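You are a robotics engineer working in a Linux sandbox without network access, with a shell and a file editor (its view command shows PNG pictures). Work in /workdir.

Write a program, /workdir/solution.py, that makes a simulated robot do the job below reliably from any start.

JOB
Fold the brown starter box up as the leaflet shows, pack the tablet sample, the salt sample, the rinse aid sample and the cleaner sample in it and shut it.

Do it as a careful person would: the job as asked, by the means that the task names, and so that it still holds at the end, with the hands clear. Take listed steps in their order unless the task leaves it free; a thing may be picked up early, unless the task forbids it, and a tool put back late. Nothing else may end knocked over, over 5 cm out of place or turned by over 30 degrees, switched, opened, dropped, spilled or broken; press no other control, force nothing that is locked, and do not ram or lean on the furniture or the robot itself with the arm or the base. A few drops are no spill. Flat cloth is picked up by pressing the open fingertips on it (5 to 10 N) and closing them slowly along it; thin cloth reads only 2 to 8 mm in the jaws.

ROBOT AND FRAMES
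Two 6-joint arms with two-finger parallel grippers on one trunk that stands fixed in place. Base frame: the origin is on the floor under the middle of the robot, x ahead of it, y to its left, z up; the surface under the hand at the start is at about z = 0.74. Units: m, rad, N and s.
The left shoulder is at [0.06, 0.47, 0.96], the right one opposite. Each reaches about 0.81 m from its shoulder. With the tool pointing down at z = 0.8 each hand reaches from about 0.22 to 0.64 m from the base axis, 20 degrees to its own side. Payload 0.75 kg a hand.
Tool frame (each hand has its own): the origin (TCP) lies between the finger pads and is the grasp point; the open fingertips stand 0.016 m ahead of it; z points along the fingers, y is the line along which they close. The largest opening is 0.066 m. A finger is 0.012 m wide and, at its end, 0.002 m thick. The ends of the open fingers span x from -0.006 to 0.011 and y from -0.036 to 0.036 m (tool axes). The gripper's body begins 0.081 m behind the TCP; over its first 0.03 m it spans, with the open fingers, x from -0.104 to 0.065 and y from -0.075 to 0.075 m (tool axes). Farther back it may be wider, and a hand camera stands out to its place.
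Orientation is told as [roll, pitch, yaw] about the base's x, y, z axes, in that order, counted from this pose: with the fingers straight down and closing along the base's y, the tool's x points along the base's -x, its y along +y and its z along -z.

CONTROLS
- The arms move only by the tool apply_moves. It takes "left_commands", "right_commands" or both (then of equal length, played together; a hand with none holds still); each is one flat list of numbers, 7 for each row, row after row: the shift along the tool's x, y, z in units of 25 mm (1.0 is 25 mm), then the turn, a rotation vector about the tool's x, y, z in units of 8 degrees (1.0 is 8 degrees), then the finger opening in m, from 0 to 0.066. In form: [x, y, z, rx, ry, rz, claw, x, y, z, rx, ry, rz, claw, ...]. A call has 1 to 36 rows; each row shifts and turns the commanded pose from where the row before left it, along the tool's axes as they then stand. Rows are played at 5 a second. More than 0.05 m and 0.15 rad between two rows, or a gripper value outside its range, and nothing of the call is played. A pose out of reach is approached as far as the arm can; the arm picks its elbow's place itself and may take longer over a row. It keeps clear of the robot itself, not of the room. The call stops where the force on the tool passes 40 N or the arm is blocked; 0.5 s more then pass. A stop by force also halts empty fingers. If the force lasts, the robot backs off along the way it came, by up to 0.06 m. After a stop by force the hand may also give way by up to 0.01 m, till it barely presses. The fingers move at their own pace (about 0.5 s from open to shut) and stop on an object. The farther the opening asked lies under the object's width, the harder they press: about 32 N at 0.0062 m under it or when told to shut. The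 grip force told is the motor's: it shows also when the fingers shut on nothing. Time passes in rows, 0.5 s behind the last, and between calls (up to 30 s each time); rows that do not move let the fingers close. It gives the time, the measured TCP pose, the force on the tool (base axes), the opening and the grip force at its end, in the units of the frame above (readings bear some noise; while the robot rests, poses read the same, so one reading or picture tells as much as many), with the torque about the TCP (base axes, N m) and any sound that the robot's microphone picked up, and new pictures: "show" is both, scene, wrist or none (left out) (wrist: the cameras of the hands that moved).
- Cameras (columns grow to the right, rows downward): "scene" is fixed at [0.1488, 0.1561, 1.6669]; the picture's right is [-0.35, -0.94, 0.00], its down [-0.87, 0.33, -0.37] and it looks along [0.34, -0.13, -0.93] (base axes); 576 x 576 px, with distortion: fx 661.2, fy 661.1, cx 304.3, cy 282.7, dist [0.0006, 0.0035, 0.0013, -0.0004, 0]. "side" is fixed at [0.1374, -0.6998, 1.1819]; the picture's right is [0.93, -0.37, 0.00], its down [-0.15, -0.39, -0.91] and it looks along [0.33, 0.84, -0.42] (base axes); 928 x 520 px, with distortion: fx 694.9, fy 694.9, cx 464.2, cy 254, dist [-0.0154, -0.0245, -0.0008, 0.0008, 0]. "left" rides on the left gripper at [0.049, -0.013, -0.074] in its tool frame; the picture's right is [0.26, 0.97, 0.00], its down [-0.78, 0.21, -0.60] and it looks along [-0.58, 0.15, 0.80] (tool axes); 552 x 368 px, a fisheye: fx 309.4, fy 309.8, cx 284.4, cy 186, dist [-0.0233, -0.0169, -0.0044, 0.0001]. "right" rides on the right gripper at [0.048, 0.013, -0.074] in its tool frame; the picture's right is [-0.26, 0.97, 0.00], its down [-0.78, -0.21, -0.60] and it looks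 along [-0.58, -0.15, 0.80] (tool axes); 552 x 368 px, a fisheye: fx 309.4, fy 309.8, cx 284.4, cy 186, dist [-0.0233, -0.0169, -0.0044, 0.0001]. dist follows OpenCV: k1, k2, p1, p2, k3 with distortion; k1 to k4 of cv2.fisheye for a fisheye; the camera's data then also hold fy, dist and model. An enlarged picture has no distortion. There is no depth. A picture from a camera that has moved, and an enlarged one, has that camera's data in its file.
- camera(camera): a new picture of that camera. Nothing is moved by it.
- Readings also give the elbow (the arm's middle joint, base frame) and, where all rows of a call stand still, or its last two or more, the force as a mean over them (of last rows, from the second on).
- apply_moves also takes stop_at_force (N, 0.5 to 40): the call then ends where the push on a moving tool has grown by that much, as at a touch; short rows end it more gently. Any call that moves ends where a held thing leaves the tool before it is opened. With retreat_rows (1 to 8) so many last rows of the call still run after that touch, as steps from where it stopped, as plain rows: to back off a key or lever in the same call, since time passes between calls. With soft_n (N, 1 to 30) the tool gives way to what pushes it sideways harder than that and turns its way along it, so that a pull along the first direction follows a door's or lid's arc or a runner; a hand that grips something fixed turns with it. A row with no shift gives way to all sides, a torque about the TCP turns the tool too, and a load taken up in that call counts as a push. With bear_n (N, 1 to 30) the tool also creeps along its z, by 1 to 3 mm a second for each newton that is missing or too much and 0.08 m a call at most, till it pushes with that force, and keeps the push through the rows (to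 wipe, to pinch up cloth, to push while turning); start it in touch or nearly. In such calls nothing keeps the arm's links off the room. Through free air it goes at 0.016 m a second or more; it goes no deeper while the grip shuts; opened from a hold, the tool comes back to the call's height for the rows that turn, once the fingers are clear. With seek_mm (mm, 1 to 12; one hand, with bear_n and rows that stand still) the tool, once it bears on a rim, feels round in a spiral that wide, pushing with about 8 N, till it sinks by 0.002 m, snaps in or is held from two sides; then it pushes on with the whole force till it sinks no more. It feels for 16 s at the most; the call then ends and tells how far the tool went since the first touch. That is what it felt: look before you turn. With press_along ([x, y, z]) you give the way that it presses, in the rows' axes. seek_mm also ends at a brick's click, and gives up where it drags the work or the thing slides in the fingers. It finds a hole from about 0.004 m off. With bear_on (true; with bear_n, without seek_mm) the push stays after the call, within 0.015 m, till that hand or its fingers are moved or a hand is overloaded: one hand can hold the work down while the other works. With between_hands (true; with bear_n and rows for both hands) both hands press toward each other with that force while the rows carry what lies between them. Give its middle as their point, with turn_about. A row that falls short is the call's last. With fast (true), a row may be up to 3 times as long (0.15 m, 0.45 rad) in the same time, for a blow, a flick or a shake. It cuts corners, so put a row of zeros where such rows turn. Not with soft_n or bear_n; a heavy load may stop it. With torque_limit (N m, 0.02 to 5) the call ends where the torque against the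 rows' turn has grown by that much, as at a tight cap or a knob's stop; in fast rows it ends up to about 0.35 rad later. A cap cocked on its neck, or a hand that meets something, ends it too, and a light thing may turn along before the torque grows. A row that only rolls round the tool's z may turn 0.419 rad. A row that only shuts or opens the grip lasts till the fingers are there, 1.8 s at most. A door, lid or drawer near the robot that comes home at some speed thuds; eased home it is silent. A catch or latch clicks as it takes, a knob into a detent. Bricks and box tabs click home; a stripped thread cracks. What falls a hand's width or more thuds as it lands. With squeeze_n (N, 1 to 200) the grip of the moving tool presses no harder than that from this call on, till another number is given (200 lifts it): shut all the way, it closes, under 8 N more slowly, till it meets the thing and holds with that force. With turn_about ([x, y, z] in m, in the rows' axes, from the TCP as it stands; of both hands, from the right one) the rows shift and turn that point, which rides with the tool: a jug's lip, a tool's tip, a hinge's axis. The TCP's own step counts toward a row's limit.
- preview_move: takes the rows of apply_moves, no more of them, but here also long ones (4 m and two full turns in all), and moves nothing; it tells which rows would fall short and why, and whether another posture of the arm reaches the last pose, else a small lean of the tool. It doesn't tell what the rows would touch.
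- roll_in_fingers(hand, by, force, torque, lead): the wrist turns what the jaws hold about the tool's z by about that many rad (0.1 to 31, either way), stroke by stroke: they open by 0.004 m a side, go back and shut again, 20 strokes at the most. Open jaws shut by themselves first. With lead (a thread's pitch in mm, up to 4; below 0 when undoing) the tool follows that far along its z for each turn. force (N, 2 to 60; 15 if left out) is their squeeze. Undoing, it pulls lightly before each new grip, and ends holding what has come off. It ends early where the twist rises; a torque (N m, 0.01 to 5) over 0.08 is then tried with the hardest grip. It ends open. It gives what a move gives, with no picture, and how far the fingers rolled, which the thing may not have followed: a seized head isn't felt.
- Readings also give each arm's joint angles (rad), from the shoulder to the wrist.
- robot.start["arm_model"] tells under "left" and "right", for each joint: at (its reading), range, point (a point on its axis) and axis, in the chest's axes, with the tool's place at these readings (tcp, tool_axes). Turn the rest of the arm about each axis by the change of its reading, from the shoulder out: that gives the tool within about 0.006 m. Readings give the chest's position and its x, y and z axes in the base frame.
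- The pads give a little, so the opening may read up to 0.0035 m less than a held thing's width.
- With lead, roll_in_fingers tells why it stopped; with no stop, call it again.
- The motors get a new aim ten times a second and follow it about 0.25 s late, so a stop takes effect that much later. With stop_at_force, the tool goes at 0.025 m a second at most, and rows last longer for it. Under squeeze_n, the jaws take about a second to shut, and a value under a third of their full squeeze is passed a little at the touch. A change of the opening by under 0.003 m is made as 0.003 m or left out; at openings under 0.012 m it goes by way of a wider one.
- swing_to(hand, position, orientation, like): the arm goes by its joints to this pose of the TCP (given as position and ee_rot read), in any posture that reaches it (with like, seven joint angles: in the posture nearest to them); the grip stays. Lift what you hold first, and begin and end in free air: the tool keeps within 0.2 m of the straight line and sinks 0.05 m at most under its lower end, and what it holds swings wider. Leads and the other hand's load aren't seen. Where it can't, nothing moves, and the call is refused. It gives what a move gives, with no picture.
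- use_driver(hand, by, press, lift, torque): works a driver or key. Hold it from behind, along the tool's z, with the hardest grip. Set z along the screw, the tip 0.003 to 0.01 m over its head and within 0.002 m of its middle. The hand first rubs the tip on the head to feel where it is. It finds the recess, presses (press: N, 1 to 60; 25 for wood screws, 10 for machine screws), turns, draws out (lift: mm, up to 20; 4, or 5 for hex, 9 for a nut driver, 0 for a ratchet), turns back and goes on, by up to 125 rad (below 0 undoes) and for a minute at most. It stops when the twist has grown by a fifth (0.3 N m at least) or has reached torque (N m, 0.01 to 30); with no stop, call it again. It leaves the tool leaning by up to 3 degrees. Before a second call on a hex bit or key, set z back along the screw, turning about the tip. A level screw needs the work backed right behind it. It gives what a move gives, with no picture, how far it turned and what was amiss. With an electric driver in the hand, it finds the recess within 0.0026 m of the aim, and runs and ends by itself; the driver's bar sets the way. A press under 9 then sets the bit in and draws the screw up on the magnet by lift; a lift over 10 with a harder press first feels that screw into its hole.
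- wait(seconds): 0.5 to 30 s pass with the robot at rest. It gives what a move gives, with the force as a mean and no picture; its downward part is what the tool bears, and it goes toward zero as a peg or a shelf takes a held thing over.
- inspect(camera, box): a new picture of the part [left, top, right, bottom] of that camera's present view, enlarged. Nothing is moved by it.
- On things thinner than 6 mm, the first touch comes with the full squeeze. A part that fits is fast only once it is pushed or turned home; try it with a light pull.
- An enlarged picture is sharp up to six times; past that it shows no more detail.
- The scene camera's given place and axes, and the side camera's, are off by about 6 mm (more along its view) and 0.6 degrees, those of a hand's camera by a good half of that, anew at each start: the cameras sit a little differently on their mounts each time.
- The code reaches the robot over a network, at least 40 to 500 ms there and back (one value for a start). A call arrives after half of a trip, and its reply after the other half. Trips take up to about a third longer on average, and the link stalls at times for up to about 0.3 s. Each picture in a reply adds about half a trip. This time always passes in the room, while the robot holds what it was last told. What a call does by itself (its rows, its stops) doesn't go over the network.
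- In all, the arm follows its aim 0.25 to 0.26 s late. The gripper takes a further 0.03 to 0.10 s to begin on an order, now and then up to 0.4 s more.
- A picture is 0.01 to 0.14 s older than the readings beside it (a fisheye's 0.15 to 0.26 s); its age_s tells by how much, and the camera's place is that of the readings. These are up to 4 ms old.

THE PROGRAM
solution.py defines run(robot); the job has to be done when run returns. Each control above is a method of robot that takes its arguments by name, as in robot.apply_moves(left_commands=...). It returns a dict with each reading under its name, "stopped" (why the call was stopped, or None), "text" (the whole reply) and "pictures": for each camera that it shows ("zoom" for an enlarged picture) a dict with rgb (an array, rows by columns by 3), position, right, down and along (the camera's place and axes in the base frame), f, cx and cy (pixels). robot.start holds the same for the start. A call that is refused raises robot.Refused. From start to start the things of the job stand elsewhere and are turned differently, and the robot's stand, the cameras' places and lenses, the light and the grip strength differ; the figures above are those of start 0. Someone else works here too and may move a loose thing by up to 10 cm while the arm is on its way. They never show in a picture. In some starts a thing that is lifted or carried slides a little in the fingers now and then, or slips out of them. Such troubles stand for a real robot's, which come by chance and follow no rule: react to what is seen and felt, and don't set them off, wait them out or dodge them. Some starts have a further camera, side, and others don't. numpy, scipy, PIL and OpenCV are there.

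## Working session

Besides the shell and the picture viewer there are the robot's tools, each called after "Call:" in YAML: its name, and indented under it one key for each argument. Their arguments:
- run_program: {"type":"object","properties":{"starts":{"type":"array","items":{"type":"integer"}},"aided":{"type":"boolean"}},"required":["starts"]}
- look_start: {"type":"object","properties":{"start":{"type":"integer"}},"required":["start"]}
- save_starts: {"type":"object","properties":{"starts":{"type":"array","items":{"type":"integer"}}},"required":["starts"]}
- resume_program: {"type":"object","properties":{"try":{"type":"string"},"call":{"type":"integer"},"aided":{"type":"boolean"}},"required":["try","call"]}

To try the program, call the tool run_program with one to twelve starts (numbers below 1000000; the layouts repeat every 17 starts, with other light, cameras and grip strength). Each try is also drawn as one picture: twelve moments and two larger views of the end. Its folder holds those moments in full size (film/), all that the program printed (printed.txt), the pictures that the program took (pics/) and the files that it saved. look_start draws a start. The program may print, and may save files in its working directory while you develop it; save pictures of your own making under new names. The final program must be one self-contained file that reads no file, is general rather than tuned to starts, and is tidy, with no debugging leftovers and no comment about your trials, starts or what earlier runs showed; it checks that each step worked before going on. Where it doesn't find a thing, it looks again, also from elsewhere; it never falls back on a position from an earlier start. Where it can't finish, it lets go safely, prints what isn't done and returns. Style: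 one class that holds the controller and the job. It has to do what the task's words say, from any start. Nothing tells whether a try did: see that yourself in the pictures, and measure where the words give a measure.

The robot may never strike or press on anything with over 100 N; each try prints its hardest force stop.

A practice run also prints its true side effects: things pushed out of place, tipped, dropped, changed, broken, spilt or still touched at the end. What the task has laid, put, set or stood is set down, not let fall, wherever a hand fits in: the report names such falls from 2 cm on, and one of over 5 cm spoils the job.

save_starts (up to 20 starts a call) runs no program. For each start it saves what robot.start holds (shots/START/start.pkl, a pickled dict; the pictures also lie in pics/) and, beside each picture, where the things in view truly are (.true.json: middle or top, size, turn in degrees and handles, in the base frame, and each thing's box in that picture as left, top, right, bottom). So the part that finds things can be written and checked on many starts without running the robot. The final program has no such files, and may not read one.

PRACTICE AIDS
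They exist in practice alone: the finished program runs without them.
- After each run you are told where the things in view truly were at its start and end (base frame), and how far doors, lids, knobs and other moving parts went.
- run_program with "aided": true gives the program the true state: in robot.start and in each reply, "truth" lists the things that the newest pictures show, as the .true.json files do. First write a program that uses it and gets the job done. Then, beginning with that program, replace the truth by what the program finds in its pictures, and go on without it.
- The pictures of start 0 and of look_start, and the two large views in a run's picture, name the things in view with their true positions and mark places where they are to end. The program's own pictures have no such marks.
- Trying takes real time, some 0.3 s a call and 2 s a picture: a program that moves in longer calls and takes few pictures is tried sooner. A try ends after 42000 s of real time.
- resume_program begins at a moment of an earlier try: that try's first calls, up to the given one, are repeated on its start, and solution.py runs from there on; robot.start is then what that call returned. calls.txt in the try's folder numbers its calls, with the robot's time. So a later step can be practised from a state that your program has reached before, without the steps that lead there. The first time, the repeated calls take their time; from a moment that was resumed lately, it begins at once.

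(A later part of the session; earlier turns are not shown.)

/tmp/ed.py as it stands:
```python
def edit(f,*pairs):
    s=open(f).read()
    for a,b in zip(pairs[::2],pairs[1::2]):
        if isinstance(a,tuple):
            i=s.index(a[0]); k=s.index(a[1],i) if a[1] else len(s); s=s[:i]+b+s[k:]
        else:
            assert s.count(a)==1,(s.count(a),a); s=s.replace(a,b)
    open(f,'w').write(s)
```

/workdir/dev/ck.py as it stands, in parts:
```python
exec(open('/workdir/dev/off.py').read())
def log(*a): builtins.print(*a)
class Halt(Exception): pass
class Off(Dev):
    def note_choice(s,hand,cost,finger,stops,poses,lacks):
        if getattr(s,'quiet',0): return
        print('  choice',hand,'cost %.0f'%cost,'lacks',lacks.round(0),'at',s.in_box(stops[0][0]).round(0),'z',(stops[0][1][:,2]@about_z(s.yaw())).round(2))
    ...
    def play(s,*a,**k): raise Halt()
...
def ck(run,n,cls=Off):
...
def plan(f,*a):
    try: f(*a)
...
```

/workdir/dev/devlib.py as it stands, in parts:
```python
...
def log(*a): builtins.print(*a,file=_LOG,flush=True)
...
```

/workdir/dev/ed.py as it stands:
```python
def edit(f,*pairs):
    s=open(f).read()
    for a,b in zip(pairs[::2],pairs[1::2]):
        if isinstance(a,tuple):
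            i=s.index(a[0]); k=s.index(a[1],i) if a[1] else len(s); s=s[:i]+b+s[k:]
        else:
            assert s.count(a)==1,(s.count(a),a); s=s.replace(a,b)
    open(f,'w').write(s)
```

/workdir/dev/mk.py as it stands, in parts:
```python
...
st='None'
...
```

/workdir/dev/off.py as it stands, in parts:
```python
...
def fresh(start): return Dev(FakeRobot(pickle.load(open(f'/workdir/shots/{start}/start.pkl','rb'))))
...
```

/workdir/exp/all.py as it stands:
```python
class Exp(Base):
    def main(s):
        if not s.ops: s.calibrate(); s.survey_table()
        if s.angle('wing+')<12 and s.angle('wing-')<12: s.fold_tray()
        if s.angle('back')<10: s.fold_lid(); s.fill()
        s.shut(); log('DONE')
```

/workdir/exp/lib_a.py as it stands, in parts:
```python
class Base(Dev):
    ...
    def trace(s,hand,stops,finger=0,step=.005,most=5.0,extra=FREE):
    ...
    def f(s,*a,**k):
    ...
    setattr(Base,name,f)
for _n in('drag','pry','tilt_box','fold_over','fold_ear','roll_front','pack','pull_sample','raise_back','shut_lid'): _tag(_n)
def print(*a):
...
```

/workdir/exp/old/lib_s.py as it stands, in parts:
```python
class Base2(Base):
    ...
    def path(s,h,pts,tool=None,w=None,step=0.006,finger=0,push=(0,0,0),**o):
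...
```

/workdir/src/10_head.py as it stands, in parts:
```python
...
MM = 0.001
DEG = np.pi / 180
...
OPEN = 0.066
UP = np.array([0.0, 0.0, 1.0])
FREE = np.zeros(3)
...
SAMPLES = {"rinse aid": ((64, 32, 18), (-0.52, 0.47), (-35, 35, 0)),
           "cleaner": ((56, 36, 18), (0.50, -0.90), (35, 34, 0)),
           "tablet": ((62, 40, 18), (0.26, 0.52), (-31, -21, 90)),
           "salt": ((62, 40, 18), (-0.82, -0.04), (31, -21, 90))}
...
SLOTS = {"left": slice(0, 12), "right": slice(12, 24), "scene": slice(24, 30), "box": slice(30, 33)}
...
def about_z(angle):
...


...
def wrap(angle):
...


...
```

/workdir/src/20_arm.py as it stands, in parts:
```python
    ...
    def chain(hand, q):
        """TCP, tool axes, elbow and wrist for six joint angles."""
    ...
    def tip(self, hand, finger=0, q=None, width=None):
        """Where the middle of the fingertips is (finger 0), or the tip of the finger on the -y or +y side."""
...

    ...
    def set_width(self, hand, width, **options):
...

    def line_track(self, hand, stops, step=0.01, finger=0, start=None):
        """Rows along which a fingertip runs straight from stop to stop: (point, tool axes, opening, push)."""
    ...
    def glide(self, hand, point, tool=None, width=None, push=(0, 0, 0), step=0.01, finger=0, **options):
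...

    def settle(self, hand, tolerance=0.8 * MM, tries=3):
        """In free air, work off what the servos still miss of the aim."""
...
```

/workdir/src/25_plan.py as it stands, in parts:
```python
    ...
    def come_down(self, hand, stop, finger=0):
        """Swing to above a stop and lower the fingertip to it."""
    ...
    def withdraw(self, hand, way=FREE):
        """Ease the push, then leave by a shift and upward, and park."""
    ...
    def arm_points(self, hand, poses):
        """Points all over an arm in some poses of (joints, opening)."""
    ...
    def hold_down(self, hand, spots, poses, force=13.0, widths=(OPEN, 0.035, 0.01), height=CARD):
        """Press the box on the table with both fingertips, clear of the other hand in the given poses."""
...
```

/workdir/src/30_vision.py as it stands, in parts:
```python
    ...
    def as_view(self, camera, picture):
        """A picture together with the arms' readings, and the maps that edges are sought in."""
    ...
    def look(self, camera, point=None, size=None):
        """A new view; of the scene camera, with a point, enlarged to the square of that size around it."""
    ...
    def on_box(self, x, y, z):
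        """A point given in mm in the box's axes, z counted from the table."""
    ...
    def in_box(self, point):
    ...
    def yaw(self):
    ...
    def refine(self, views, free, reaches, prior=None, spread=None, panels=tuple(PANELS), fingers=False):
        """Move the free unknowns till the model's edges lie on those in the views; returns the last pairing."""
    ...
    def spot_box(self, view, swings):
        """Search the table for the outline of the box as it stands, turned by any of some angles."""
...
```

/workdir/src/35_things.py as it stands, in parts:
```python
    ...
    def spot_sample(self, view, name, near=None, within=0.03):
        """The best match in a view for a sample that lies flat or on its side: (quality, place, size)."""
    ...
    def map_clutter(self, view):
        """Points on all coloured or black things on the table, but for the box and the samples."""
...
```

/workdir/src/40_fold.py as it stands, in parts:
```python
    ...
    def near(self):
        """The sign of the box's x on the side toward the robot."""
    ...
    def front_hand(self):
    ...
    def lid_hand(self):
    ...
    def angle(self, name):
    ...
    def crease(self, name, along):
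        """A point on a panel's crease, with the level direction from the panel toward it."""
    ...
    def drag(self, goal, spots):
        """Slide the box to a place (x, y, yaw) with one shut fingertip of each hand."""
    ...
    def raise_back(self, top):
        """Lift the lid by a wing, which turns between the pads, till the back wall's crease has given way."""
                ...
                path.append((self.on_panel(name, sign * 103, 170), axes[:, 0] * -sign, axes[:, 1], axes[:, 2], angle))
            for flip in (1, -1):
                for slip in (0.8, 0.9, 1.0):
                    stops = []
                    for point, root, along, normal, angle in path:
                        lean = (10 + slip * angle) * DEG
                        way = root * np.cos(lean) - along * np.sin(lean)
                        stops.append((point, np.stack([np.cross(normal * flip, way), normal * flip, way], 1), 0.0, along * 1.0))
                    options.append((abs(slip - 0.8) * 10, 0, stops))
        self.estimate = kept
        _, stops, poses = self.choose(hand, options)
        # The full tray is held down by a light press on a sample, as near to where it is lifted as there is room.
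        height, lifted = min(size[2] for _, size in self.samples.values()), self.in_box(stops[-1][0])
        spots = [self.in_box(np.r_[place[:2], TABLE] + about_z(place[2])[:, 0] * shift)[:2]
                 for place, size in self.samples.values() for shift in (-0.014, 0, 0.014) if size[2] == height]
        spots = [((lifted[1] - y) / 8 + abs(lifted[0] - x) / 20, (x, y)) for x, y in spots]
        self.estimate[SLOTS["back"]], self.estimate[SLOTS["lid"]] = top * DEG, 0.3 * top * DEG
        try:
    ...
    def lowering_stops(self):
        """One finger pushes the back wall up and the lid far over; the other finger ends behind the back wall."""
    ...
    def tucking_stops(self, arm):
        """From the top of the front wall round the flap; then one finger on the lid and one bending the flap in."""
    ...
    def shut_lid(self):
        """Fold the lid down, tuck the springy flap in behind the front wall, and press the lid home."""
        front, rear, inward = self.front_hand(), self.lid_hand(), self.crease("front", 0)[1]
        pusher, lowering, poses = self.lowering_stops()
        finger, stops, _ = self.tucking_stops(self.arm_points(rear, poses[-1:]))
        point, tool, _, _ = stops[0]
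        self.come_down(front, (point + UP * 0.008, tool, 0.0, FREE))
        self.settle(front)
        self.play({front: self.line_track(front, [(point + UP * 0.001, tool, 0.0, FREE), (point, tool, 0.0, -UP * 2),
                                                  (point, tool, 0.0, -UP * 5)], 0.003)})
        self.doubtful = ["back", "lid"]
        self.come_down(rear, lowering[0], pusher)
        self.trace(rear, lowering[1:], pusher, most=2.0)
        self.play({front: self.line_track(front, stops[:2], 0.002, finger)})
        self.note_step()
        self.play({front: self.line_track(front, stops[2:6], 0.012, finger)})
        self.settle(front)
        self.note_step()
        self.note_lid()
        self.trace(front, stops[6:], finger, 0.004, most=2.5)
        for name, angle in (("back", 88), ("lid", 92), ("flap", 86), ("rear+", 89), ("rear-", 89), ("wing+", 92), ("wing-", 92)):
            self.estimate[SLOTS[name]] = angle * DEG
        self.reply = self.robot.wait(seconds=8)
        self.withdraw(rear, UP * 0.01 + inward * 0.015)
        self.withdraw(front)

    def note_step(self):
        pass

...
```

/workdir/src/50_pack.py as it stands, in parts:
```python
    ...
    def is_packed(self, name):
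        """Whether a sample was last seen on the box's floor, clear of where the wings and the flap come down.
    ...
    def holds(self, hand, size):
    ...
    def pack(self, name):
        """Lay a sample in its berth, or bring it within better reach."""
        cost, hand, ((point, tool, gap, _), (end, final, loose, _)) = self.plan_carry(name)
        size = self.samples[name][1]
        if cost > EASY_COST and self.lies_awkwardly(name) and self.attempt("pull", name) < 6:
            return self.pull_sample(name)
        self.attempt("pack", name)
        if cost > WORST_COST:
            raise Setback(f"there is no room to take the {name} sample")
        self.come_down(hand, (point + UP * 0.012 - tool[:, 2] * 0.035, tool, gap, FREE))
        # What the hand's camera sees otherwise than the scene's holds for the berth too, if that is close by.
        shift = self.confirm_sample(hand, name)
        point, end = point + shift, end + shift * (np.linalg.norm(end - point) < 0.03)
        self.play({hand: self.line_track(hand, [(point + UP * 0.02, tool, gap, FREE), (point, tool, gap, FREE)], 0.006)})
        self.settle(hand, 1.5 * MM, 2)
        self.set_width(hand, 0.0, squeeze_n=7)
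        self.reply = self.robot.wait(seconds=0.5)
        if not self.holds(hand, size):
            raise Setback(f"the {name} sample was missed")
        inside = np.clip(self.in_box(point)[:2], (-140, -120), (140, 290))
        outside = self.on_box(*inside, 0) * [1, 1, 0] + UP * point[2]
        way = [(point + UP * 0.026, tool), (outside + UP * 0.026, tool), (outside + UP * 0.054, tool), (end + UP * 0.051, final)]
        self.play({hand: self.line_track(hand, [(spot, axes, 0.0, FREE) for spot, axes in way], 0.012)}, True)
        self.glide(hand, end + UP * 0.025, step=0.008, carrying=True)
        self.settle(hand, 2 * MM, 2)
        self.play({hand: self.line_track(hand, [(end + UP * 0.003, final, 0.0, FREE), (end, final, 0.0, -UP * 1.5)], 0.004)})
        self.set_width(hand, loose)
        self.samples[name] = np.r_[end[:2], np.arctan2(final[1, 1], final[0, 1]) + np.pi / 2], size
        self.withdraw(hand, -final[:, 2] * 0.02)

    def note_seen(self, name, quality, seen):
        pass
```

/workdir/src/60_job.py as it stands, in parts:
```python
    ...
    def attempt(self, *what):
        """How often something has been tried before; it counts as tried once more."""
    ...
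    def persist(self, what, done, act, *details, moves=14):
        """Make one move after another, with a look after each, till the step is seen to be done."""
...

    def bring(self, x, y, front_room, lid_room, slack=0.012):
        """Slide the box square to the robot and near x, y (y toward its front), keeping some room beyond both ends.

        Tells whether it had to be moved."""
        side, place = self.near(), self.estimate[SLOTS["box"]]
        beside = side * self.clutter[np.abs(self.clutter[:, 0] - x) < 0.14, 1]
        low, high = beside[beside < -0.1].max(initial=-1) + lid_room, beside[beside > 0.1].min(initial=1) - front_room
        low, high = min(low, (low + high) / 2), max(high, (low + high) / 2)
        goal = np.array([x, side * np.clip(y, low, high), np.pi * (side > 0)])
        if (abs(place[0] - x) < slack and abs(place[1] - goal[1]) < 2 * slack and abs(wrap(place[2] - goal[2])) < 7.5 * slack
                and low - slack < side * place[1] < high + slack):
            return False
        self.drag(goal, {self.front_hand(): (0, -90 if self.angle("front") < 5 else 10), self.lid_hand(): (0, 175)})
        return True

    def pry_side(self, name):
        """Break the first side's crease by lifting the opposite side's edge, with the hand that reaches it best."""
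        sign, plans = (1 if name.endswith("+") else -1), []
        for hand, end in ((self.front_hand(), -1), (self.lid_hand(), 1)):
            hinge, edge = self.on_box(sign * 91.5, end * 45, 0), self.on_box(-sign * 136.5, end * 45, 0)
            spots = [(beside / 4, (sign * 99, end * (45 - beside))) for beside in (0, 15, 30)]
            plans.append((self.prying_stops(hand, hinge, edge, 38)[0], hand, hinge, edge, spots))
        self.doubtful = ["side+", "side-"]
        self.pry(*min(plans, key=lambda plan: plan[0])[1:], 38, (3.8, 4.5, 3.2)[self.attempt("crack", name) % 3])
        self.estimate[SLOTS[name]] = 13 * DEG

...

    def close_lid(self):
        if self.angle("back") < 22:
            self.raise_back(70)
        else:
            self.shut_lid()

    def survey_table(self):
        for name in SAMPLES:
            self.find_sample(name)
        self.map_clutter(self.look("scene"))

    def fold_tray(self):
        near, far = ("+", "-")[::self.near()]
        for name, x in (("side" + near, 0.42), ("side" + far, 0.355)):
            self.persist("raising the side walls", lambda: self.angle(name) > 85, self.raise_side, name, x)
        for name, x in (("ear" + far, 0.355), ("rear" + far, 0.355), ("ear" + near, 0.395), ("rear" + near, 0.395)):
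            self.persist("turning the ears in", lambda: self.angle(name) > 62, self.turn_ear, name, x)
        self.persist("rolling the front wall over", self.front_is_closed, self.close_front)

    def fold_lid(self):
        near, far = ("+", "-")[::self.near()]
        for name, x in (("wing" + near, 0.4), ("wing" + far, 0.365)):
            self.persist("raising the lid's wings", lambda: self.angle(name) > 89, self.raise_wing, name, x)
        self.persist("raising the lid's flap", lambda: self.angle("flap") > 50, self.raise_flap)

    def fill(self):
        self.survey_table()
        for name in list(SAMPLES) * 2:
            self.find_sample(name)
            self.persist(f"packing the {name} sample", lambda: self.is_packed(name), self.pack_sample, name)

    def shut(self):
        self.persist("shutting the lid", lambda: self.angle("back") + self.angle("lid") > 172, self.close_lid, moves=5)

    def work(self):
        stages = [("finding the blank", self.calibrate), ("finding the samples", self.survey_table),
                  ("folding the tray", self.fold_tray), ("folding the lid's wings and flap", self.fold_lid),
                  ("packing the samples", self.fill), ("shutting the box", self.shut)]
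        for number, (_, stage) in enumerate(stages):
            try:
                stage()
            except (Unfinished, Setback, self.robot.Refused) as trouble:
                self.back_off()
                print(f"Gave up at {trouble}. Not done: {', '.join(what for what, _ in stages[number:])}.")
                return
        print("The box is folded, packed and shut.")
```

```bash
cd /workdir; python3 - <<'E'
import sys; sys.path.insert(0,'dev')
from ed import edit
edit('src/50_pack.py',
('        self.play({hand: self.line_track(hand, [(spot, axes, 0.0, FREE) for spot, axes in way], 0.012)}, True)','    def note_seen'),
'''        try:
            self.lay_down(hand, way, end, loose)
        except Setback:
            if self.holds(hand, size):
                above = np.r_[self.tip(hand)[:2], end[2] + 0.054], self.chain(hand, self.aim[hand])[1]
                self.lay_down(hand, [above, (point + UP * 0.054, tool)], point, gap)
            raise
        self.samples[name] = np.r_[end[:2], np.arctan2(final[1, 1], final[0, 1]) + np.pi / 2], size
        self.withdraw(hand, -final[:, 2] * 0.02)

    def lay_down(self, hand, way, end, width):
        """Carry what the hand holds along a way of (point, tool axes), set it down gently and let go."""
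        self.play({hand: self.line_track(hand, [(spot, axes, 0.0, FREE) for spot, axes in way], 0.012)}, True)
        self.glide(hand, end + UP * 0.025, step=0.008, carrying=True)
        self.settle(hand, 2 * MM, 2)
        tool = way[-1][1]
        self.play({hand: self.line_track(hand, [(end + UP * 0.003, tool, 0.0, FREE), (end, tool, 0.0, -UP * 1.5)], 0.004)})
        self.set_width(hand, width)

''')
edit('src/40_fold.py',
'''        self.trace(rear, lowering[1:], pusher, most=2.0)
''','''        self.trace(rear, lowering[1:], pusher, most=2.0)
        # The creases relax while they are held, and then push the box less when the front hand leaves it.
        self.reply = self.robot.wait(seconds=10)
''',
'''    def note_step(self):''','''    def press_lid(self):
        """Press down a lid whose flap is in, but perhaps not all the way."""
        self.estimate[SLOTS["back"]], self.estimate[SLOTS["lid"]] = 88 * DEG, 92 * DEG
        self.doubtful = ["back", "lid"]
        self.hold_down(self.front_hand(), [(0, (0, -40))], [(self.aim[self.lid_hand()], OPEN)], 6, height=49)
        self.reply = self.robot.wait(seconds=5)
        self.withdraw(self.front_hand())

    def note_step(self):''')
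edit('src/60_job.py','("ear" + near, 0.395), ("rear" + near, 0.395)','("ear" + near, 0.412), ("rear" + near, 0.412)',
('    def close_lid(self):','    def survey_table'),'''    def is_shut(self, least):
        return self.angle("back") + self.angle("lid") > least

    def close_lid(self):
        if self.is_shut(160):
            self.attempt("press")
            self.press_lid()
        elif self.angle("back") > 22:
            self.shut_lid()
        else:
            self.fill()
            self.raise_back(70)

''',
('    def fill(self):','    def work'),'''    def fill(self):
        self.survey_table()
        for name in SAMPLES:
            self.persist(f"packing the {name} sample", lambda: self.is_packed(name), self.pack_sample, name)

    def shut(self):
        self.persist("shutting the lid", lambda: self.is_shut(171 if self.last_try == ("press",) else 177),
                     self.close_lid, moves=8)

''')
edit('exp/lib_a.py',"'raise_back','shut_lid')","'raise_back','shut_lid','press_lid')")
E
sed -n '/    def pack(self/,/    def lay_down/p' src/50_pack.py; python3 dev/mk.py exp/all.py 110_start5 28
```

```text
    def pack(self, name):
        """Lay a sample in its berth, or bring it within better reach."""
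        cost, hand, ((point, tool, gap, _), (end, final, loose, _)) = self.plan_carry(name)
        size = self.samples[name][1]
        if cost > EASY_COST and self.lies_awkwardly(name) and self.attempt("pull", name) < 6:
            return self.pull_sample(name)
        self.attempt("pack", name)
        if cost > WORST_COST:
            raise Setback(f"there is no room to take the {name} sample")
        self.come_down(hand, (point + UP * 0.012 - tool[:, 2] * 0.035, tool, gap, FREE))
        # What the hand's camera sees otherwise than the scene's holds for the berth too, if that is close by.
        shift = self.confirm_sample(hand, name)
        point, end = point + shift, end + shift * (np.linalg.norm(end - point) < 0.03)
        self.play({hand: self.line_track(hand, [(point + UP * 0.02, tool, gap, FREE), (point, tool, gap, FREE)], 0.006)})
        self.settle(hand, 1.5 * MM, 2)
        self.set_width(hand, 0.0, squeeze_n=7)
        self.reply = self.robot.wait(seconds=0.5)
        if not self.holds(hand, size):
            raise Setback(f"the {name} sample was missed")
        inside = np.clip(self.in_box(point)[:2], (-140, -120), (140, 290))
        outside = self.on_box(*inside, 0) * [1, 1, 0] + UP * point[2]
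        way = [(point + UP * 0.026, tool), (outside + UP * 0.026, tool), (outside + UP * 0.054, tool), (end + UP * 0.051, final)]
        try:
            self.lay_down(hand, way, end, loose)
        except Setback:
            if self.holds(hand, size):
                above = np.r_[self.tip(hand)[:2], end[2] + 0.054], self.chain(hand, self.aim[hand])[1]
                self.lay_down(hand, [above, (point + UP * 0.054, tool)], point, gap)
            raise
        self.samples[name] = np.r_[end[:2], np.arctan2(final[1, 1], final[0, 1]) + np.pi / 2], size
        self.withdraw(hand, -final[:, 2] * 0.02)

    def lay_down(self, hand, way, end, width):
resume runs/110_start5 call 975
```

```bash
cd /workdir; sed -i 's/if self.is_shut(160):/if self.is_shut(150):/' src/60_job.py; python3 dev/mk.py exp/all.py 110_start5 28
```

```text
resume runs/110_start5 call 975
```

Call:
resume_program:
  try: "110_start5"
  call: 975
  aided: true

```text
start 5: the program ran to its end; ended at 1890 s after 157 calls; force stops 0; side effects: none; picture: runs/111_start5/film.png
truly, at the start (base frame, m): brown starter box middle [0.378, -0.123, 0.741], turned -1.0 degrees; tablet sample middle [0.614, 0.151, 0.749], turned -50.0 degrees; brown starter box inside top [0.378, -0.122, 0.743], turned -1.0 degrees; salt sample middle [0.561, 0.038, 0.749], turned -157.0 degrees; rinse aid sample middle [0.602, -0.102, 0.749], turned -140.0 degrees; cleaner sample middle [0.658, -0.312, 0.749], turned -125.0 degrees; brown starter box inner wall middle [0.376, -0.269, 0.741], turned to 0.0 degrees (shut 90.0, open 0.0); brown starter box wall top middle [0.376, -0.244, 0.741], turned to -0.0 degrees (shut 90.0, open 0.0); brown starter box front wall middle [0.377,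 -0.218, 0.741], turned to -0.0 degrees (shut 90.0, open 0.0); brown starter box right front ear middle [0.491, -0.221, 0.741], turned to -0.0 degrees (shut 90.0, open 0.0); brown starter box left lid wing middle [0.276, 0.064, 0.741], turned to 0.0 degrees (shut 90.0, open 0.0); brown starter box left front ear middle [0.263, -0.219, 0.741], turned to -0.0 degrees (shut 90.0, open 0.0); brown starter box lid middle [0.38, 0.06, 0.741], turned to 0.0 degrees (shut 90.0, open 0.0); brown starter box left back ear middle [0.265, -0.029, 0.741], turned to 0.0 degrees (shut 90.0, open 0.0); brown starter box right side middle [0.492, -0.125, 0.741], turned to 0.0 degrees (shut 90.0, open 0.0); brown starter box lid flap middle [0.38, 0.144, 0.741], turned to 0.0 degrees (shut 90.0, open 0.0)
truly, at the end (base frame, m): brown starter box middle [0.395, -0.137, 0.741], turned 1.0 degrees; tablet sample middle [0.363, -0.16, 0.752], turned -88.0 degrees; brown starter box inside top [0.395, -0.135, 0.743], turned 1.0 degrees; salt sample middle [0.426, -0.159, 0.752], turned 91.0 degrees; rinse aid sample middle [0.36, -0.103, 0.752], turned 1.0 degrees; cleaner sample middle [0.427, -0.103, 0.752], turned -179.0 degrees; green flow restrictor middle [0.353, 0.33, 0.746], turned -90.0 degrees; inlet valve body middle [0.452, 0.44, 0.765], turned -90.0 degrees; yellow strainer middle [0.348, 0.275, 0.75], turned -90.0 degrees; orange coil middle [0.446, 0.311, 0.755], turned -95.0 degrees; bamboo tray middle [0.423, -0.563, 0.751], turned -90.0 degrees; steel plunger middle [0.433, 0.588, 0.765], turned -90.0 degrees; brown starter box left front ear middle [0.333, -0.206, 0.765], turned to 89.9 degrees (shut 90.0, open 0.0); brown starter box wall top middle [0.397, -0.205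, 0.787], turned to 79.7 degrees (shut 90.0, open 0.0); brass hose adapter middle [0.358, 0.212, 0.759], turned -90.0 degrees; plunger block middle [0.433, 0.61, 0.748], turned -90.0 degrees
truly, parts that move: brown starter box inner wall turns from 90 (shut) to 0 (open) degrees: 0 at the start, -1.4 to 109.2 on the way, 99.2 at the end; brown starter box wall top turns from 90 (shut) to 0 (open) degrees: -0 at the start, -0 to 97.7 on the way, 79.7 at the end; brown starter box front wall turns from 90 (shut) to 0 (open) degrees: -0 at the start, -2.1 to 90.7 on the way, 89.5 at the end; brown starter box right front ear turns from 90 (shut) to 0 (open) degrees: -0 at the start, -30.1 to 131.2 on the way, 89.6 at the end; brown starter box left lid wing turns from 90 (shut) to 0 (open) degrees: 0 at the start, 0 to 160.6 on the way, 95.6 at the end; brown starter box left front ear turns from 90 (shut) to 0 (open) degrees: -0 at the start, -70.7 to 135 on the way, 89.9 at the end; brown starter box lid turns from 90 (shut) to 0 (open) degrees: 0 at the start, -0.1 to 2.7 on the way, 0 at the end; brown starter box left back ear turns from 90 (shut) to 0 (open) degrees: 0 at the start, -70.7 to 138.9 on the way, 78.7 at the end
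EXC
```

```bash
cd /workdir; ls runs | tail -3; cut -c1-220 runs/111_start5/log.txt
```

```text
110_start6
110_start8
111_start5
28 c1003 t1735 pack tablet | l33[0, 0, 7, 0] seen 0.98 [0, 0, -1] =>     
29 c1025 t1769 pack tablet | l33[0, 0, 7, 0] seen 0.94 [1, 1, 0] =>     
30 c1040 t1794 pull_sample salt | r36 seen 0.95 [0, 0, 0] =>     
31 c1062 t1829 pack salt | seen 0.98 [1, 0, 0] =>     
32 c1084 t1863 pack salt | seen 0.92 [1, 2, 0] =>     
   PRINT shutting the lid: the left hand has no good way there
33 c1090 t1863 raise_back |  =>     
   PRINT shutting the lid: the left hand has no good way there
34 c1096 t1863 raise_back |  =>     
   PRINT shutting the lid: the left hand has no good way there
35 c1102 t1863 raise_back |  =>     
   PRINT shutting the lid: the left hand has no good way there
36 c1108 t1863 raise_back |  =>     
   PRINT shutting the lid: the left hand has no good way there
37 c1114 t1863 raise_back |  =>     
   PRINT shutting the lid: the left hand has no good way there
38 c1120 t1863 raise_back |  =>     
   PRINT shutting the lid: the left hand has no good way there
39 c1126 t1863 raise_back |  =>     
   PRINT shutting the lid: the left hand has no good way there
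40 c1132 t1863 raise_back |  =>     
UNFINISHED
```

```bash
cd /workdir; cat > dev/t_rb.py <<'E'
exec(open('/workdir/dev/ck.py').read())
for run,n in(('111_start5',32),('110_start2',32)):
  j=ck(run,n); print(run,j.estimate[30:33],j.angle('back'),j.angle('lid'),j.angle('wing+'),j.angle('wing-'))
  try: plan(j.raise_back,70)
  except Setback as e: print(e)
E
OMP_NUM_THREADS=1 python3 dev/t_rb.py; grep -l "shut_lid" runs/*start5/log.txt runs/*start9/log.txt runs/*start16/log.txt; grep -h "raise_back" runs/*start5/log.txt runs/*start9/log.txt runs/*start16/log.txt | head -5 | cut -c1-200
```

```text
111_start5 [ 0.4  -0.13  0.03] 0.0 0.0 104.16899207208141 94.15261941862605
  choice left cost 203 lacks [0. 0. 0. 0.] at [-86. 170.  17.] z [-0.07 -0.17 -0.98]
      q [ -57.   39.   89.  -12.   46. -141.]
      q [ -61.   43.   66.   -4.   70. -155.]
      q [ -65.   66.   19.    1.   99. -161.]
the left hand has no good way there
110_start2 [ 0.37  0.07 -3.11] 0.0 0.0 99.85328152465678 102.48180386600812
  choice right cost 1 lacks [0. 0. 0. 0.] at [ 84. 170.  17.] z [ 0.17 -0.17 -0.97]
      q [ 51.  33. 102.  20.  46. -54.]
      q [ 58.  35.  82.   5.  68. -28.]
      q [ 64.  48.  55.  -2.  88. -17.]
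  choice left cost 22 lacks [0. 0. 0. 0.] at [-30.  -9.  24.] z [-0.09  0.57 -0.82]
      q [-41.  36. 103. -61.  24.  92.]
runs/104_start9/log.txt
runs/094_start16/log.txt
33 c1090 t1863 raise_back |  =>     
34 c1096 t1863 raise_back |  =>     
35 c1102 t1863 raise_back |  =>     
36 c1108 t1863 raise_back |  =>     
37 c1114 t1863 raise_back |  =>     
```

```bash
cd /workdir; cat > dev/t_rb.py <<'E'
exec(open('/workdir/dev/ck.py').read())
class O(Off):
    def note_choice(s,hand,cost,finger,stops,poses,lacks): s.res.append('%s%.0f%s'%(hand[0],cost,lacks.round().astype(int).tolist() if lacks.sum()>.5 else ''))
j=ck('111_start5',32,O); S0=dict(j.samples); e0=j.estimate.copy()
c=j.clutter; b=c[np.abs(c[:,0]-.385)<.14]; print('clutter',b[b[:,1]>.1][:,1].min(),b[b[:,1]<-.1][:,1].max(initial=-1))
for x in(.35,.37,.39):
  for yaw in(0,15):
    print('x',x,'yaw',yaw,end=' ')
    for y in(-.135,-.12,-.10,-.08,-.06):
        j.estimate=e0.copy(); j.estimate[30:33]=x,y,yaw*DEG
        j.samples={n:(np.r_[j.on_box(*SAMPLES[n][2][:2],0)[:2],(yaw+SAMPLES[n][2][2])*DEG],S0[n][1]) for n in S0}; j.res=[]
        try: plan(j.raise_back,70)
        except Setback as e: pass
        print(y,j.res,end=' ')
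    print()
E
OMP_NUM_THREADS=1 python3 dev/t_rb.py
cat > dev/t_cl.py <<'E'
exec(open('/workdir/dev/off.py').read())
for s in range(17):
    j=fresh(s); v=j.as_view('scene',j.robot.start['pictures']['scene']); j.spot_box(v,range(0,360,3)); j.refine([v],['box'],(10,6,4,3))
    for n in SAMPLES:
        q,p,size=j.spot_sample(v,n)
        if q>.5: j.samples[n]=p,size
    j.map_clutter(v); side=j.near(); out=[]
    for x in(.355,.385,.412):
        b=side*j.clutter[np.abs(j.clutter[:,0]-x)<.14,1]; out.append('%.3f/%.3f'%(b[b<-.1].max(initial=-1),b[b>.1].min(initial=1)))
    print(s,side,'y %.3f'%(side*j.estimate[31]),out)
E
OMP_NUM_THREADS=1 python3 dev/t_cl.py
```

```text
clutter 0.19600000000000056 -0.432
x 0.35 yaw 0 -0.135 ['l11', 'r21'] -0.12 ['l2', 'r21'] -0.1 ['l1', 'r22'] -0.08 ['l1', 'r22'] -0.06 ['l0', 'r25[0, 0, 4, 0]'] 
x 0.35 yaw 15 -0.135 ['l273'] -0.12 ['l80[0, 30, 0, 0]', 'r21'] -0.1 ['l63[0, 30, 0, 0]', 'r21'] -0.08 ['l13', 'r22'] -0.06 ['l2', 'r22'] 
x 0.37 yaw 0 -0.135 ['l37', 'r21'] -0.12 ['l3', 'r21'] -0.1 ['l2', 'r21'] -0.08 ['l1', 'r21'] -0.06 ['l0', 'r24'] 
x 0.37 yaw 15 -0.135 ['l277'] -0.12 ['l88[0, 10, 0, 0]', 'r21'] -0.1 ['l23[0, 10, 0, 0]', 'r21'] -0.08 ['l23[0, 10, 0, 0]', 'r21'] -0.06 ['l7', 'r22'] 
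x 0.39 yaw 0 -0.135 ['l125', 'r20'] -0.12 ['l15', 'r21'] -0.1 ['l2', 'r21'] -0.08 ['l1', 'r22'] -0.06 ['l1', 'r22'] 
x 0.39 yaw 15 -0.135 ['l270'] -0.12 ['l264'] -0.1 ['l11', 'r21'] -0.08 ['l2', 'r21'] -0.06 ['l1', 'r23'] 
0 1 y 0.047 ['-1.000/0.292', '-1.000/0.292', '-1.000/0.292']
1 1 y 0.106 ['-0.284/1.000', '-0.284/1.000', '-0.284/1.000']
2 1 y -0.145 ['-1.000/0.240', '-1.000/0.240', '-1.000/0.240']
3 1 y -0.031 ['-0.444/0.248', '-0.444/0.248', '-0.444/0.248']
4 1 y -0.039 ['-0.384/0.328', '-0.340/0.328', '-0.340/0.280']
5 -1 y 0.122 ['-0.236/0.436', '-0.236/0.436', '-0.236/0.436']
6 1 y 0.085 ['-0.332/1.000', '-0.332/1.000', '-0.332/1.000']
7 1 y -0.050 ['-0.388/0.340', '-0.388/0.304', '-0.388/0.268']
8 1 y -0.007 ['-0.336/0.280', '-0.336/0.280', '-0.336/0.280']
9 -1 y -0.050 ['-1.000/0.292', '-1.000/0.292', '-1.000/0.292']
10 1 y 0.014 ['-0.336/1.000', '-0.336/1.000', '-0.336/1.000']
11 1 y -0.144 ['-0.440/0.200', '-0.440/0.200', '-0.440/0.100']
12 1 y 0.064 ['-0.220/0.328', '-0.220/0.328', '-0.220/0.328']
13 1 y -0.019 ['-1.000/1.000', '-1.000/1.000', '-0.448/1.000']
14 1 y 0.051 ['-0.284/0.348', '-0.284/0.348', '-0.284/0.348']
15 1 y 0.065 ['-0.248/0.404', '-0.244/0.404', '-0.244/0.404']
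16 -1 y 0.034 ['-0.364/0.296', '-0.364/0.296', '-0.364/0.296']
```

```bash
cd /workdir; python3 - <<'E'
import sys; sys.path.insert(0,'dev')
from ed import edit
edit('src/60_job.py',('    def bring(self','    def pry_side'),'''    def better_place(self, x, y, front_room, lid_room, slack=0.012):
        """A place for the box, square to the robot and near x, y (y toward its front), with some room beyond both ends.

        None if the box lies about there."""
        side, place = self.near(), self.estimate[SLOTS["box"]]
        beside = side * self.clutter[np.abs(self.clutter[:, 0] - x) < 0.14, 1]
        low, high = beside[beside < -0.1].max(initial=-1) + lid_room, beside[beside > 0.1].min(initial=1) - front_room
        low, high = min(low, (low + high) / 2), max(high, (low + high) / 2)
        goal = np.array([x, side * np.clip(y, low, high), np.pi * (side > 0)])
        if (abs(place[0] - x) < slack and abs(place[1] - goal[1]) < 2 * slack and abs(wrap(place[2] - goal[2])) < 7.5 * slack
                and low - slack < side * place[1] < high + slack):
            return None
        return goal

    def bring(self, *where):
        """Slide the box to a better place, if there is one, and tell whether there was."""
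        goal = self.better_place(*where)
        if goal is not None:
            self.drag(goal, {self.front_hand(): (0, -90 if self.angle("front") < 5 else 10), self.lid_hand(): (0, 175)})
        return goal is not None

''','''self.angle("flap") > 50, self.raise_flap)
''','''self.angle("flap") > 50, self.raise_flap)
        where = 0.382, 0.055, 0.095, 0.28, 0.014
        self.persist("sliding the box within reach of both hands", lambda: self.better_place(*where) is None, self.bring, *where)
''')
edit('src/40_fold.py','''                    options.append((abs(slip - 0.8) * 10, 0, stops))
''','''                    options += [(abs(slip - 0.8) * 10, 0, stops), (abs(slip - 0.8) * 10 + 30, 0, stops[:-1])]
''')
E
grep -n "flap" runs/110_start5/log.txt | cut -c1-150 | tail -3; python3 dev/mk.py exp/all.py 110_start15 29; grep -n "^ *2[89] \|^ *3[01] " runs/110_start15/log.txt | cut -c1-150
```

```text
31:25 c893 t1564 tilt_box flap | r40 held flap39 side-88 top flap39 => flap18    
32:26 c926 t1621 fold_over flap | held flap112 => flap66    
resume runs/110_start15 call 983
30:28 c949 t1845 fold_over flap | held flap110 => flap63    
31:29 c983 t1899 pack rinse aid | r19[0, 0, 2, 0] seen 0.95 [1, -1, 0] =>     
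32:30 c995 t1922 pull_sample cleaner | r40[0, 0, 11, 0] =>     
35:31 c1003 t1937 pull_sample cleaner |  =>     
```

Call:
resume_program:
  try: "110_start15"
  call: 983
  aided: true

```text
start 15: the program ran to its end; ended at 2915 s after 526 calls; force stops 0; side effects: none; picture: runs/112_start15/film.png
truly, at the start (base frame, m): brown starter box middle [0.42, 0.073, 0.741], turned 152.0 degrees; tablet sample middle [0.622, 0.22, 0.749], turned 5.0 degrees; brown starter box inside top [0.419, 0.071, 0.743], turned 152.0 degrees; salt sample middle [0.669, 0.13, 0.749], turned 85.0 degrees; rinse aid sample middle [0.623, -0.113, 0.749], turned 171.0 degrees; cleaner sample middle [0.59, -0.037, 0.749], turned 52.0 degrees; brown starter box right front ear middle [0.364, 0.211, 0.741], turned to -0.0 degrees (shut 90.0, open 0.0); brown starter box wall top middle [0.476, 0.179, 0.741], turned to 0.0 degrees (shut 90.0, open 0.0); brown starter box inner wall middle [0.487, 0.202, 0.741], turned to 0.0 degrees (shut 90.0, open 0.0); brown starter box front wall middle [0.464, 0.156, 0.741], turned to -0.0 degrees (shut 90.0, open 0.0); brown starter box lid middle [0.335, -0.09, 0.741], turned to 0.0 degrees (shut 90.0, open 0.0); brown starter box right side middle [0.319, 0.126, 0.741], turned to 0.0 degrees (shut 90.0, open 0.0); brown starter box lid flap middle [0.296, -0.165, 0.741], turned to 0.0 degrees (shut 90.0, open 0.0); brown starter box back wall middle [0.376, -0.011, 0.741], turned to -0.0 degrees (shut 90.0, open 0.0); brass hose adapter middle [0.358, 0.412, 0.759], turned -90.0 degrees; brown starter box left lid wing middle [0.426, -0.14, 0.741], turned to 0.0 degrees (shut 90.0, open 0.0)
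truly, at the end (base frame, m): brown starter box middle [0.412, 0.23, 0.741], turned 178.0 degrees; tablet sample middle [0.438, 0.223, 0.752], turned -88.0 degrees; brown starter box inside top [0.412, 0.228, 0.743], turned 178.0 degrees; salt sample middle [0.384, 0.234, 0.752], turned 84.0 degrees; rinse aid sample middle [0.444, 0.176, 0.752], turned -179.0 degrees; cleaner sample middle [0.374, 0.18, 0.752], turned -6.0 degrees; brass hose adapter middle [0.358, 0.412, 0.759], turned -90.0 degrees; yellow strainer middle [0.348, 0.475, 0.75], turned -90.0 degrees; brown starter box right front ear middle [0.351, 0.3, 0.764], turned to 89.6 degrees (shut 90.0, open 0.0); green flow restrictor middle [0.353, 0.53, 0.746], turned -90.0 degrees; brown starter box wall top middle [0.415, 0.299, 0.786], turned to 93.1 degrees (shut 90.0, open 0.0); bamboo tray middle [0.423, -0.363, 0.751], turned -90.0 degrees; blue coil middle [0.446, 0.429, 0.755], turned -83.0 degrees; brown starter box front wall middle [0.415, 0.302, 0.764], turned to 89.4 degrees (shut 90.0, open 0.0); brown starter box inner wall middle [0.414, 0.295, 0.764], turned to 85.9 degrees (shut 90.0, open 0.0); orange coil middle [0.446, 0.511, 0.755], turned -95.0 degrees
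truly, parts that move: brown starter box right front ear turns from 90 (shut) to 0 (open) degrees: -0 at the start, -56.7 to 135.8 on the way, 89.6 at the end; brown starter box wall top turns from 90 (shut) to 0 (open) degrees: 0 at the start, 0 to 97.6 on the way, 93.1 at the end; brown starter box inner wall turns from 90 (shut) to 0 (open) degrees: 0 at the start, -1.4 to 103.6 on the way, 85.9 at the end; brown starter box front wall turns from 90 (shut) to 0 (open) degrees: -0 at the start, -0 to 90.7 on the way, 89.4 at the end; brown starter box lid turns from 90 (shut) to 0 (open) degrees: 0 at the start, -0.3 to 62.3 on the way, 30.1 at the end; brown starter box right side turns from 90 (shut) to 0 (open) degrees: 0 at the start, 0 to 153.9 on the way, 89.7 at the end; brown starter box lid flap turns from 90 (shut) to 0 (open) degrees: 0 at the start, 0 to 110.2 on the way, 64 at the end; brown starter box back wall turns from 90 (shut) to 0 (open) degrees: -0 at the start, -2.9 to 90.6 on the way, 46.6 at the end
```

```bash
cd /workdir; cut -c1-220 runs/112_start15/log.txt; python3 dev/mk.py exp/all.py 110_start5 26
```

```text
29 c1003 t1939 drag |  =>  @391,58,179   
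30 c1034 t1989 pack cleaner | r30[0, 0, 6, 0] l17 seen 0.94 [0, -1, 1] =>     
31 c1052 t2025 pack cleaner | seen 0.94 [-3, -1, -2] =>     
32 c1113 t2128 pack tablet | seen 0.98 [2, 0, 0] =>     
33 c1125 t2151 pull_sample salt | l25[0, 0, 5, 0] seen 0.96 [1, 1, 2] =>     
34 c1200 t2278 pack salt | seen 0.98 [1, 0, 0] =>     
35 c1350 t2526 raise_back | l22 held lid7 held lid7 => back27   a0.68/0.84 
36 c1417 t2672 shut_lid | held back90 lid61 top top90 inner89 back90 lid62 rear-90 rear+90 top lid26 back46 rear+86 rear-86 top90 held lid26 back46 => back43 lid32 flap86 rear+90 rear-88 wing-93 @402,146,179 d[11, 88, 0]
37 c1476 t2805 shut_lid | held back90 lid60 top top94 inner85 back90 flap62 lid61 top lid28 back48 flap62 rear+86 wing-103 top93 held lid30 back46 => back81 lid93 wing+91 @374,-312,180 d[-28, -457, 1] a0.42/0.32 ERR back
   PRINT shutting the lid: the left hand has no good way there
38 c1487 t2842 press_lid |  => lid87   a0.42/0.33 ERR back+36 lid+57 [-39, -541, 2]
   PRINT shutting the lid: the left hand has no good way there
39 c1498 t2878 press_lid |  =>    a0.43/0.32 ERR back+37 lid+57 [-39, -541, 2]
   PRINT shutting the lid: the left hand has no good way there
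40 c1509 t2915 press_lid |  =>    a0.42/0.31 ERR back+37 lid+58 [-40, -541, 2]
DONE
resume runs/110_start5 call 926
```

```bash
cd /workdir; sed -n '1300,1350p' runs/112_start15/calls.txt | cut -c1-60 | awk '{print $1,$2,$3,$4,$5}' | head -0; python3 - <<'E'
import re,collections
L=open('/workdir/runs/112_start15/calls.txt').read().splitlines(); print(L[0][:150]); print(L[-300][:150])
E
cat > exp/sl1.py <<'E'
class Exp(Base):
    def st(s,tag):
        s.look('scene',s.on_box(0,0,0),.4); f=s.robot.fresh; T=s.robot.T; c=np.array(T['box']['centre'])
        if not hasattr(s,'c0'): s.c0=c
        r=s.lid_hand(); fr=s.front_hand()
        log('%-8s t%.0f'%(tag,s.reply['time']),'box',((c-s.c0)@about_z(s.yaw())/MM).round()[:2],' '.join('%s%.0f'%(k,f[k]['now']) for k in('back','lid','flap') if k in f),'rear',s.in_box(s.tip(r,s.pusher)).round(),'aim',s.in_box(s.tip(r,s.pusher,s.aim[r],s.width[r])).round(),'push',(s.push[r]@about_z(s.yaw())).round(1),'w%.0f'%(s.reply[r+'_width']*1e3),'front',s.in_box(s.tip(fr)).round())
    def main(s):
        front, rear, inward = s.front_hand(), s.lid_hand(), s.crease("front", 0)[1]
        pusher, lowering, poses = s.lowering_stops(); s.pusher=pusher
        finger, stops, _ = s.tucking_stops(s.arm_points(rear, poses[-1:]))
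        point, tool, _, _ = stops[0]; s.st('start')
        s.come_down(front, (point + UP * 0.008, tool, 0.0, FREE)); s.settle(front)
        s.play({front: s.line_track(front, [(point + UP * 0.001, tool, 0.0, FREE), (point, tool, 0.0, -UP * 2),(point, tool, 0.0, -UP * 5)], 0.003)})
        s.st('held'); s.come_down(rear, lowering[0], pusher)
        x=s.trace(rear, lowering[1:-3], pusher, most=2.0); s.st('47')
        x=s.trace(rear, lowering[-3:], pusher, most=2.0,extra=x); s.st('64')
        s.reply = s.robot.wait(seconds=10); s.st('wait')
        tr=s.line_track(front, stops[:2], 0.002, finger); s.play({front:tr[:2]}); s.st('eased'); s.play({front:tr[2:]}); s.st('lifted')
        s.reply = s.robot.wait(seconds=3); s.st('wait')
        for k in range(2,6): s.play({front: s.line_track(front, stops[k:k+1], 0.012, finger)}); s.st('round%d'%k)
E
python3 dev/mk.py exp/sl1.py 112_start15 35
```

```text
1 1.6 s swing_to
1210 2291.8 s camera
resume runs/112_start15 call 1350
```

Call:
resume_program:
  try: "112_start15"
  call: 1350
  aided: true

```text
start 15: the program ran to its end; ended at 2603 s after 42 calls; force stops 0; side effects: starter box back is still touched; starter box lid is still touched; picture: runs/113_start15/film.png
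truly, at the start (base frame, m): brown starter box middle [0.42, 0.073, 0.741], turned 152.0 degrees; tablet sample middle [0.622, 0.22, 0.749], turned 5.0 degrees; brown starter box inside top [0.419, 0.071, 0.743], turned 152.0 degrees; salt sample middle [0.669, 0.13, 0.749], turned 85.0 degrees; rinse aid sample middle [0.623, -0.113, 0.749], turned 171.0 degrees; cleaner sample middle [0.59, -0.037, 0.749], turned 52.0 degrees; brown starter box right front ear middle [0.364, 0.211, 0.741], turned to -0.0 degrees (shut 90.0, open 0.0); brown starter box wall top middle [0.476, 0.179, 0.741], turned to 0.0 degrees (shut 90.0, open 0.0); brown starter box inner wall middle [0.487, 0.202, 0.741], turned to 0.0 degrees (shut 90.0, open 0.0); brown starter box front wall middle [0.464, 0.156, 0.741], turned to -0.0 degrees (shut 90.0, open 0.0); brown starter box lid middle [0.335, -0.09, 0.741], turned to 0.0 degrees (shut 90.0, open 0.0); brown starter box right side middle [0.319, 0.126, 0.741], turned to 0.0 degrees (shut 90.0, open 0.0); brown starter box lid flap middle [0.296, -0.165, 0.741], turned to 0.0 degrees (shut 90.0, open 0.0); brown starter box back wall middle [0.376, -0.011, 0.741], turned to -0.0 degrees (shut 90.0, open 0.0); brass hose adapter middle [0.358, 0.412, 0.759], turned -90.0 degrees; brown starter box left lid wing middle [0.426, -0.14, 0.741], turned to 0.0 degrees (shut 90.0, open 0.0)
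truly, at the end (base frame, m): brown starter box middle [0.391, 0.06, 0.741], turned 179.0 degrees; tablet sample middle [0.421, 0.083, 0.752], turned -92.0 degrees; brown starter box inside top [0.391, 0.058, 0.743], turned 179.0 degrees; salt sample middle [0.358, 0.084, 0.752], turned 89.0 degrees; rinse aid sample middle [0.424, 0.026, 0.752], turned 180.0 degrees; cleaner sample middle [0.353, 0.027, 0.752], turned -3.0 degrees; brown starter box back wall middle [0.39, -0.012, 0.764], turned to 90.5 degrees (shut 90.0, open 0.0); brown starter box lid flap middle [0.393, 0.121, 0.838], turned to 63.5 degrees (shut 90.0, open 0.0); brown starter box lid middle [0.391, 0.048, 0.818], turned to 61.5 degrees (shut 90.0, open 0.0); brown starter box left back ear middle [0.456, -0.01, 0.764], turned to 90.0 degrees (shut 90.0, open 0.0); brown starter box right back ear middle [0.323, -0.007, 0.764], turned to 90.0 degrees (shut 90.0, open 0.0); brown starter box wall top middle [0.393, 0.128, 0.787], turned to 80.3 degrees (shut 90.0, open 0.0); brown starter box left lid wing middle [0.474, 0.056, 0.804], turned to 103.0 degrees (shut 90.0, open 0.0); brown starter box right lid wing middle [0.306, 0.06, 0.804], turned to 94.8 degrees (shut 90.0, open 0.0); brown starter box front wall middle [0.393, 0.132, 0.764], turned to 89.4 degrees (shut 90.0, open 0.0); brown starter box left side middle [0.483, 0.058, 0.764], turned to 89.9 degrees (shut 90.0, open 0.0)
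truly, parts that move: brown starter box right front ear turns from 90 (shut) to 0 (open) degrees: -0 at the start, -0 to -0 on the way, -0 at the end; brown starter box wall top turns from 90 (shut) to 0 (open) degrees: 0 at the start, 0 to 80.3 on the way, 80.3 at the end; brown starter box inner wall turns from 90 (shut) to 0 (open) degrees: 0 at the start, 0 to 98.8 on the way, 98.7 at the end; brown starter box front wall turns from 90 (shut) to 0 (open) degrees: -0 at the start, -0 to 90.3 on the way, 89.4 at the end; brown starter box lid turns from 90 (shut) to 0 (open) degrees: 0 at the start, -0.3 to 61.5 on the way, 61.5 at the end; brown starter box right side turns from 90 (shut) to 0 (open) degrees: 0 at the start, 0 to 91.1 on the way, 88.7 at the end; brown starter box lid flap turns from 90 (shut) to 0 (open) degrees: 0 at the start, 0 to 63.6 on the way, 63.5 at the end; brown starter box back wall turns from 90 (shut) to 0 (open) degrees: -0 at the start, -0 to 90.6 on the way, 90.5 at the end
```

```bash
cd /workdir; cut -c1-220 runs/113_start15/log.txt
```

```text
start    t2526 box [0. 0.] flap64 rear [ 95. 459. 212.] aim [ 96. 459. 210.] push [0. 0. 0.] w66 front [  97. -371.  211.]
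held     t2541 box [0. 0.] back29 lid-0 rear [ 97. 460. 211.] aim [ 96. 459. 210.] push [0. 0. 0.] w66 front [  1. -67.  49.]
47       t2570 box [0. 0.] back91 lid43 flap64 rear [ 0. 37. 82.] aim [-0. 38. 81.] push [ 0.7 -0.3 -1.1] w57 front [  1. -67.  49.]
64       t2574 box [0. 0.] back91 lid61 flap64 rear [ 0. 30. 69.] aim [-0. 29. 70.] push [ 0.3 -0.6 -1.9] w58 front [  0. -67.  49.]
wait     t2585 box [0. 0.] back91 lid61 flap64 rear [-0. 30. 69.] aim [-0. 29. 70.] push [ 0.3 -0.6 -1.9] w58 front [  0. -67.  49.]
eased    t2587 box [ 0. -1.] back90 lid61 flap64 rear [-1. 30. 69.] aim [-0. 29. 70.] push [ 0.3 -0.6 -1.9] w57 front [ -0. -68.  50.]
lifted   t2589 box [ 0. -1.] back90 lid61 flap64 rear [-1. 29. 69.] aim [-0. 29. 70.] push [ 0.3 -0.6 -1.9] w57 front [ -0. -72.  55.]
wait     t2593 box [ 0. -2.] back90 lid61 flap64 rear [-1. 29. 69.] aim [-0. 29. 70.] push [ 0.3 -0.6 -1.9] w57 front [ -0. -72.  56.]
round2   t2595 box [ 0. -2.] back90 lid61 flap64 rear [-1. 29. 68.] aim [-0. 29. 70.] push [ 0.3 -0.6 -1.9] w57 front [ -0. -99.  64.]
round3   t2598 box [ 0. -2.] back90 lid61 flap64 rear [-1. 29. 68.] aim [-0. 29. 70.] push [ 0.3 -0.6 -1.9] w57 front [  1. -96. 125.]
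round4   t2600 box [ 0. -2.] back90 lid62 flap64 rear [-1. 29. 68.] aim [-0. 29. 70.] push [ 0.3 -0.6 -1.9] w58 front [  0. -59. 145.]
round5   t2603 box [ 0. -2.] back90 lid62 flap64 rear [-1. 29. 68.] aim [-0. 29. 70.] push [ 0.3 -0.6 -1.9] w58 front [  1. -33. 114.]
```

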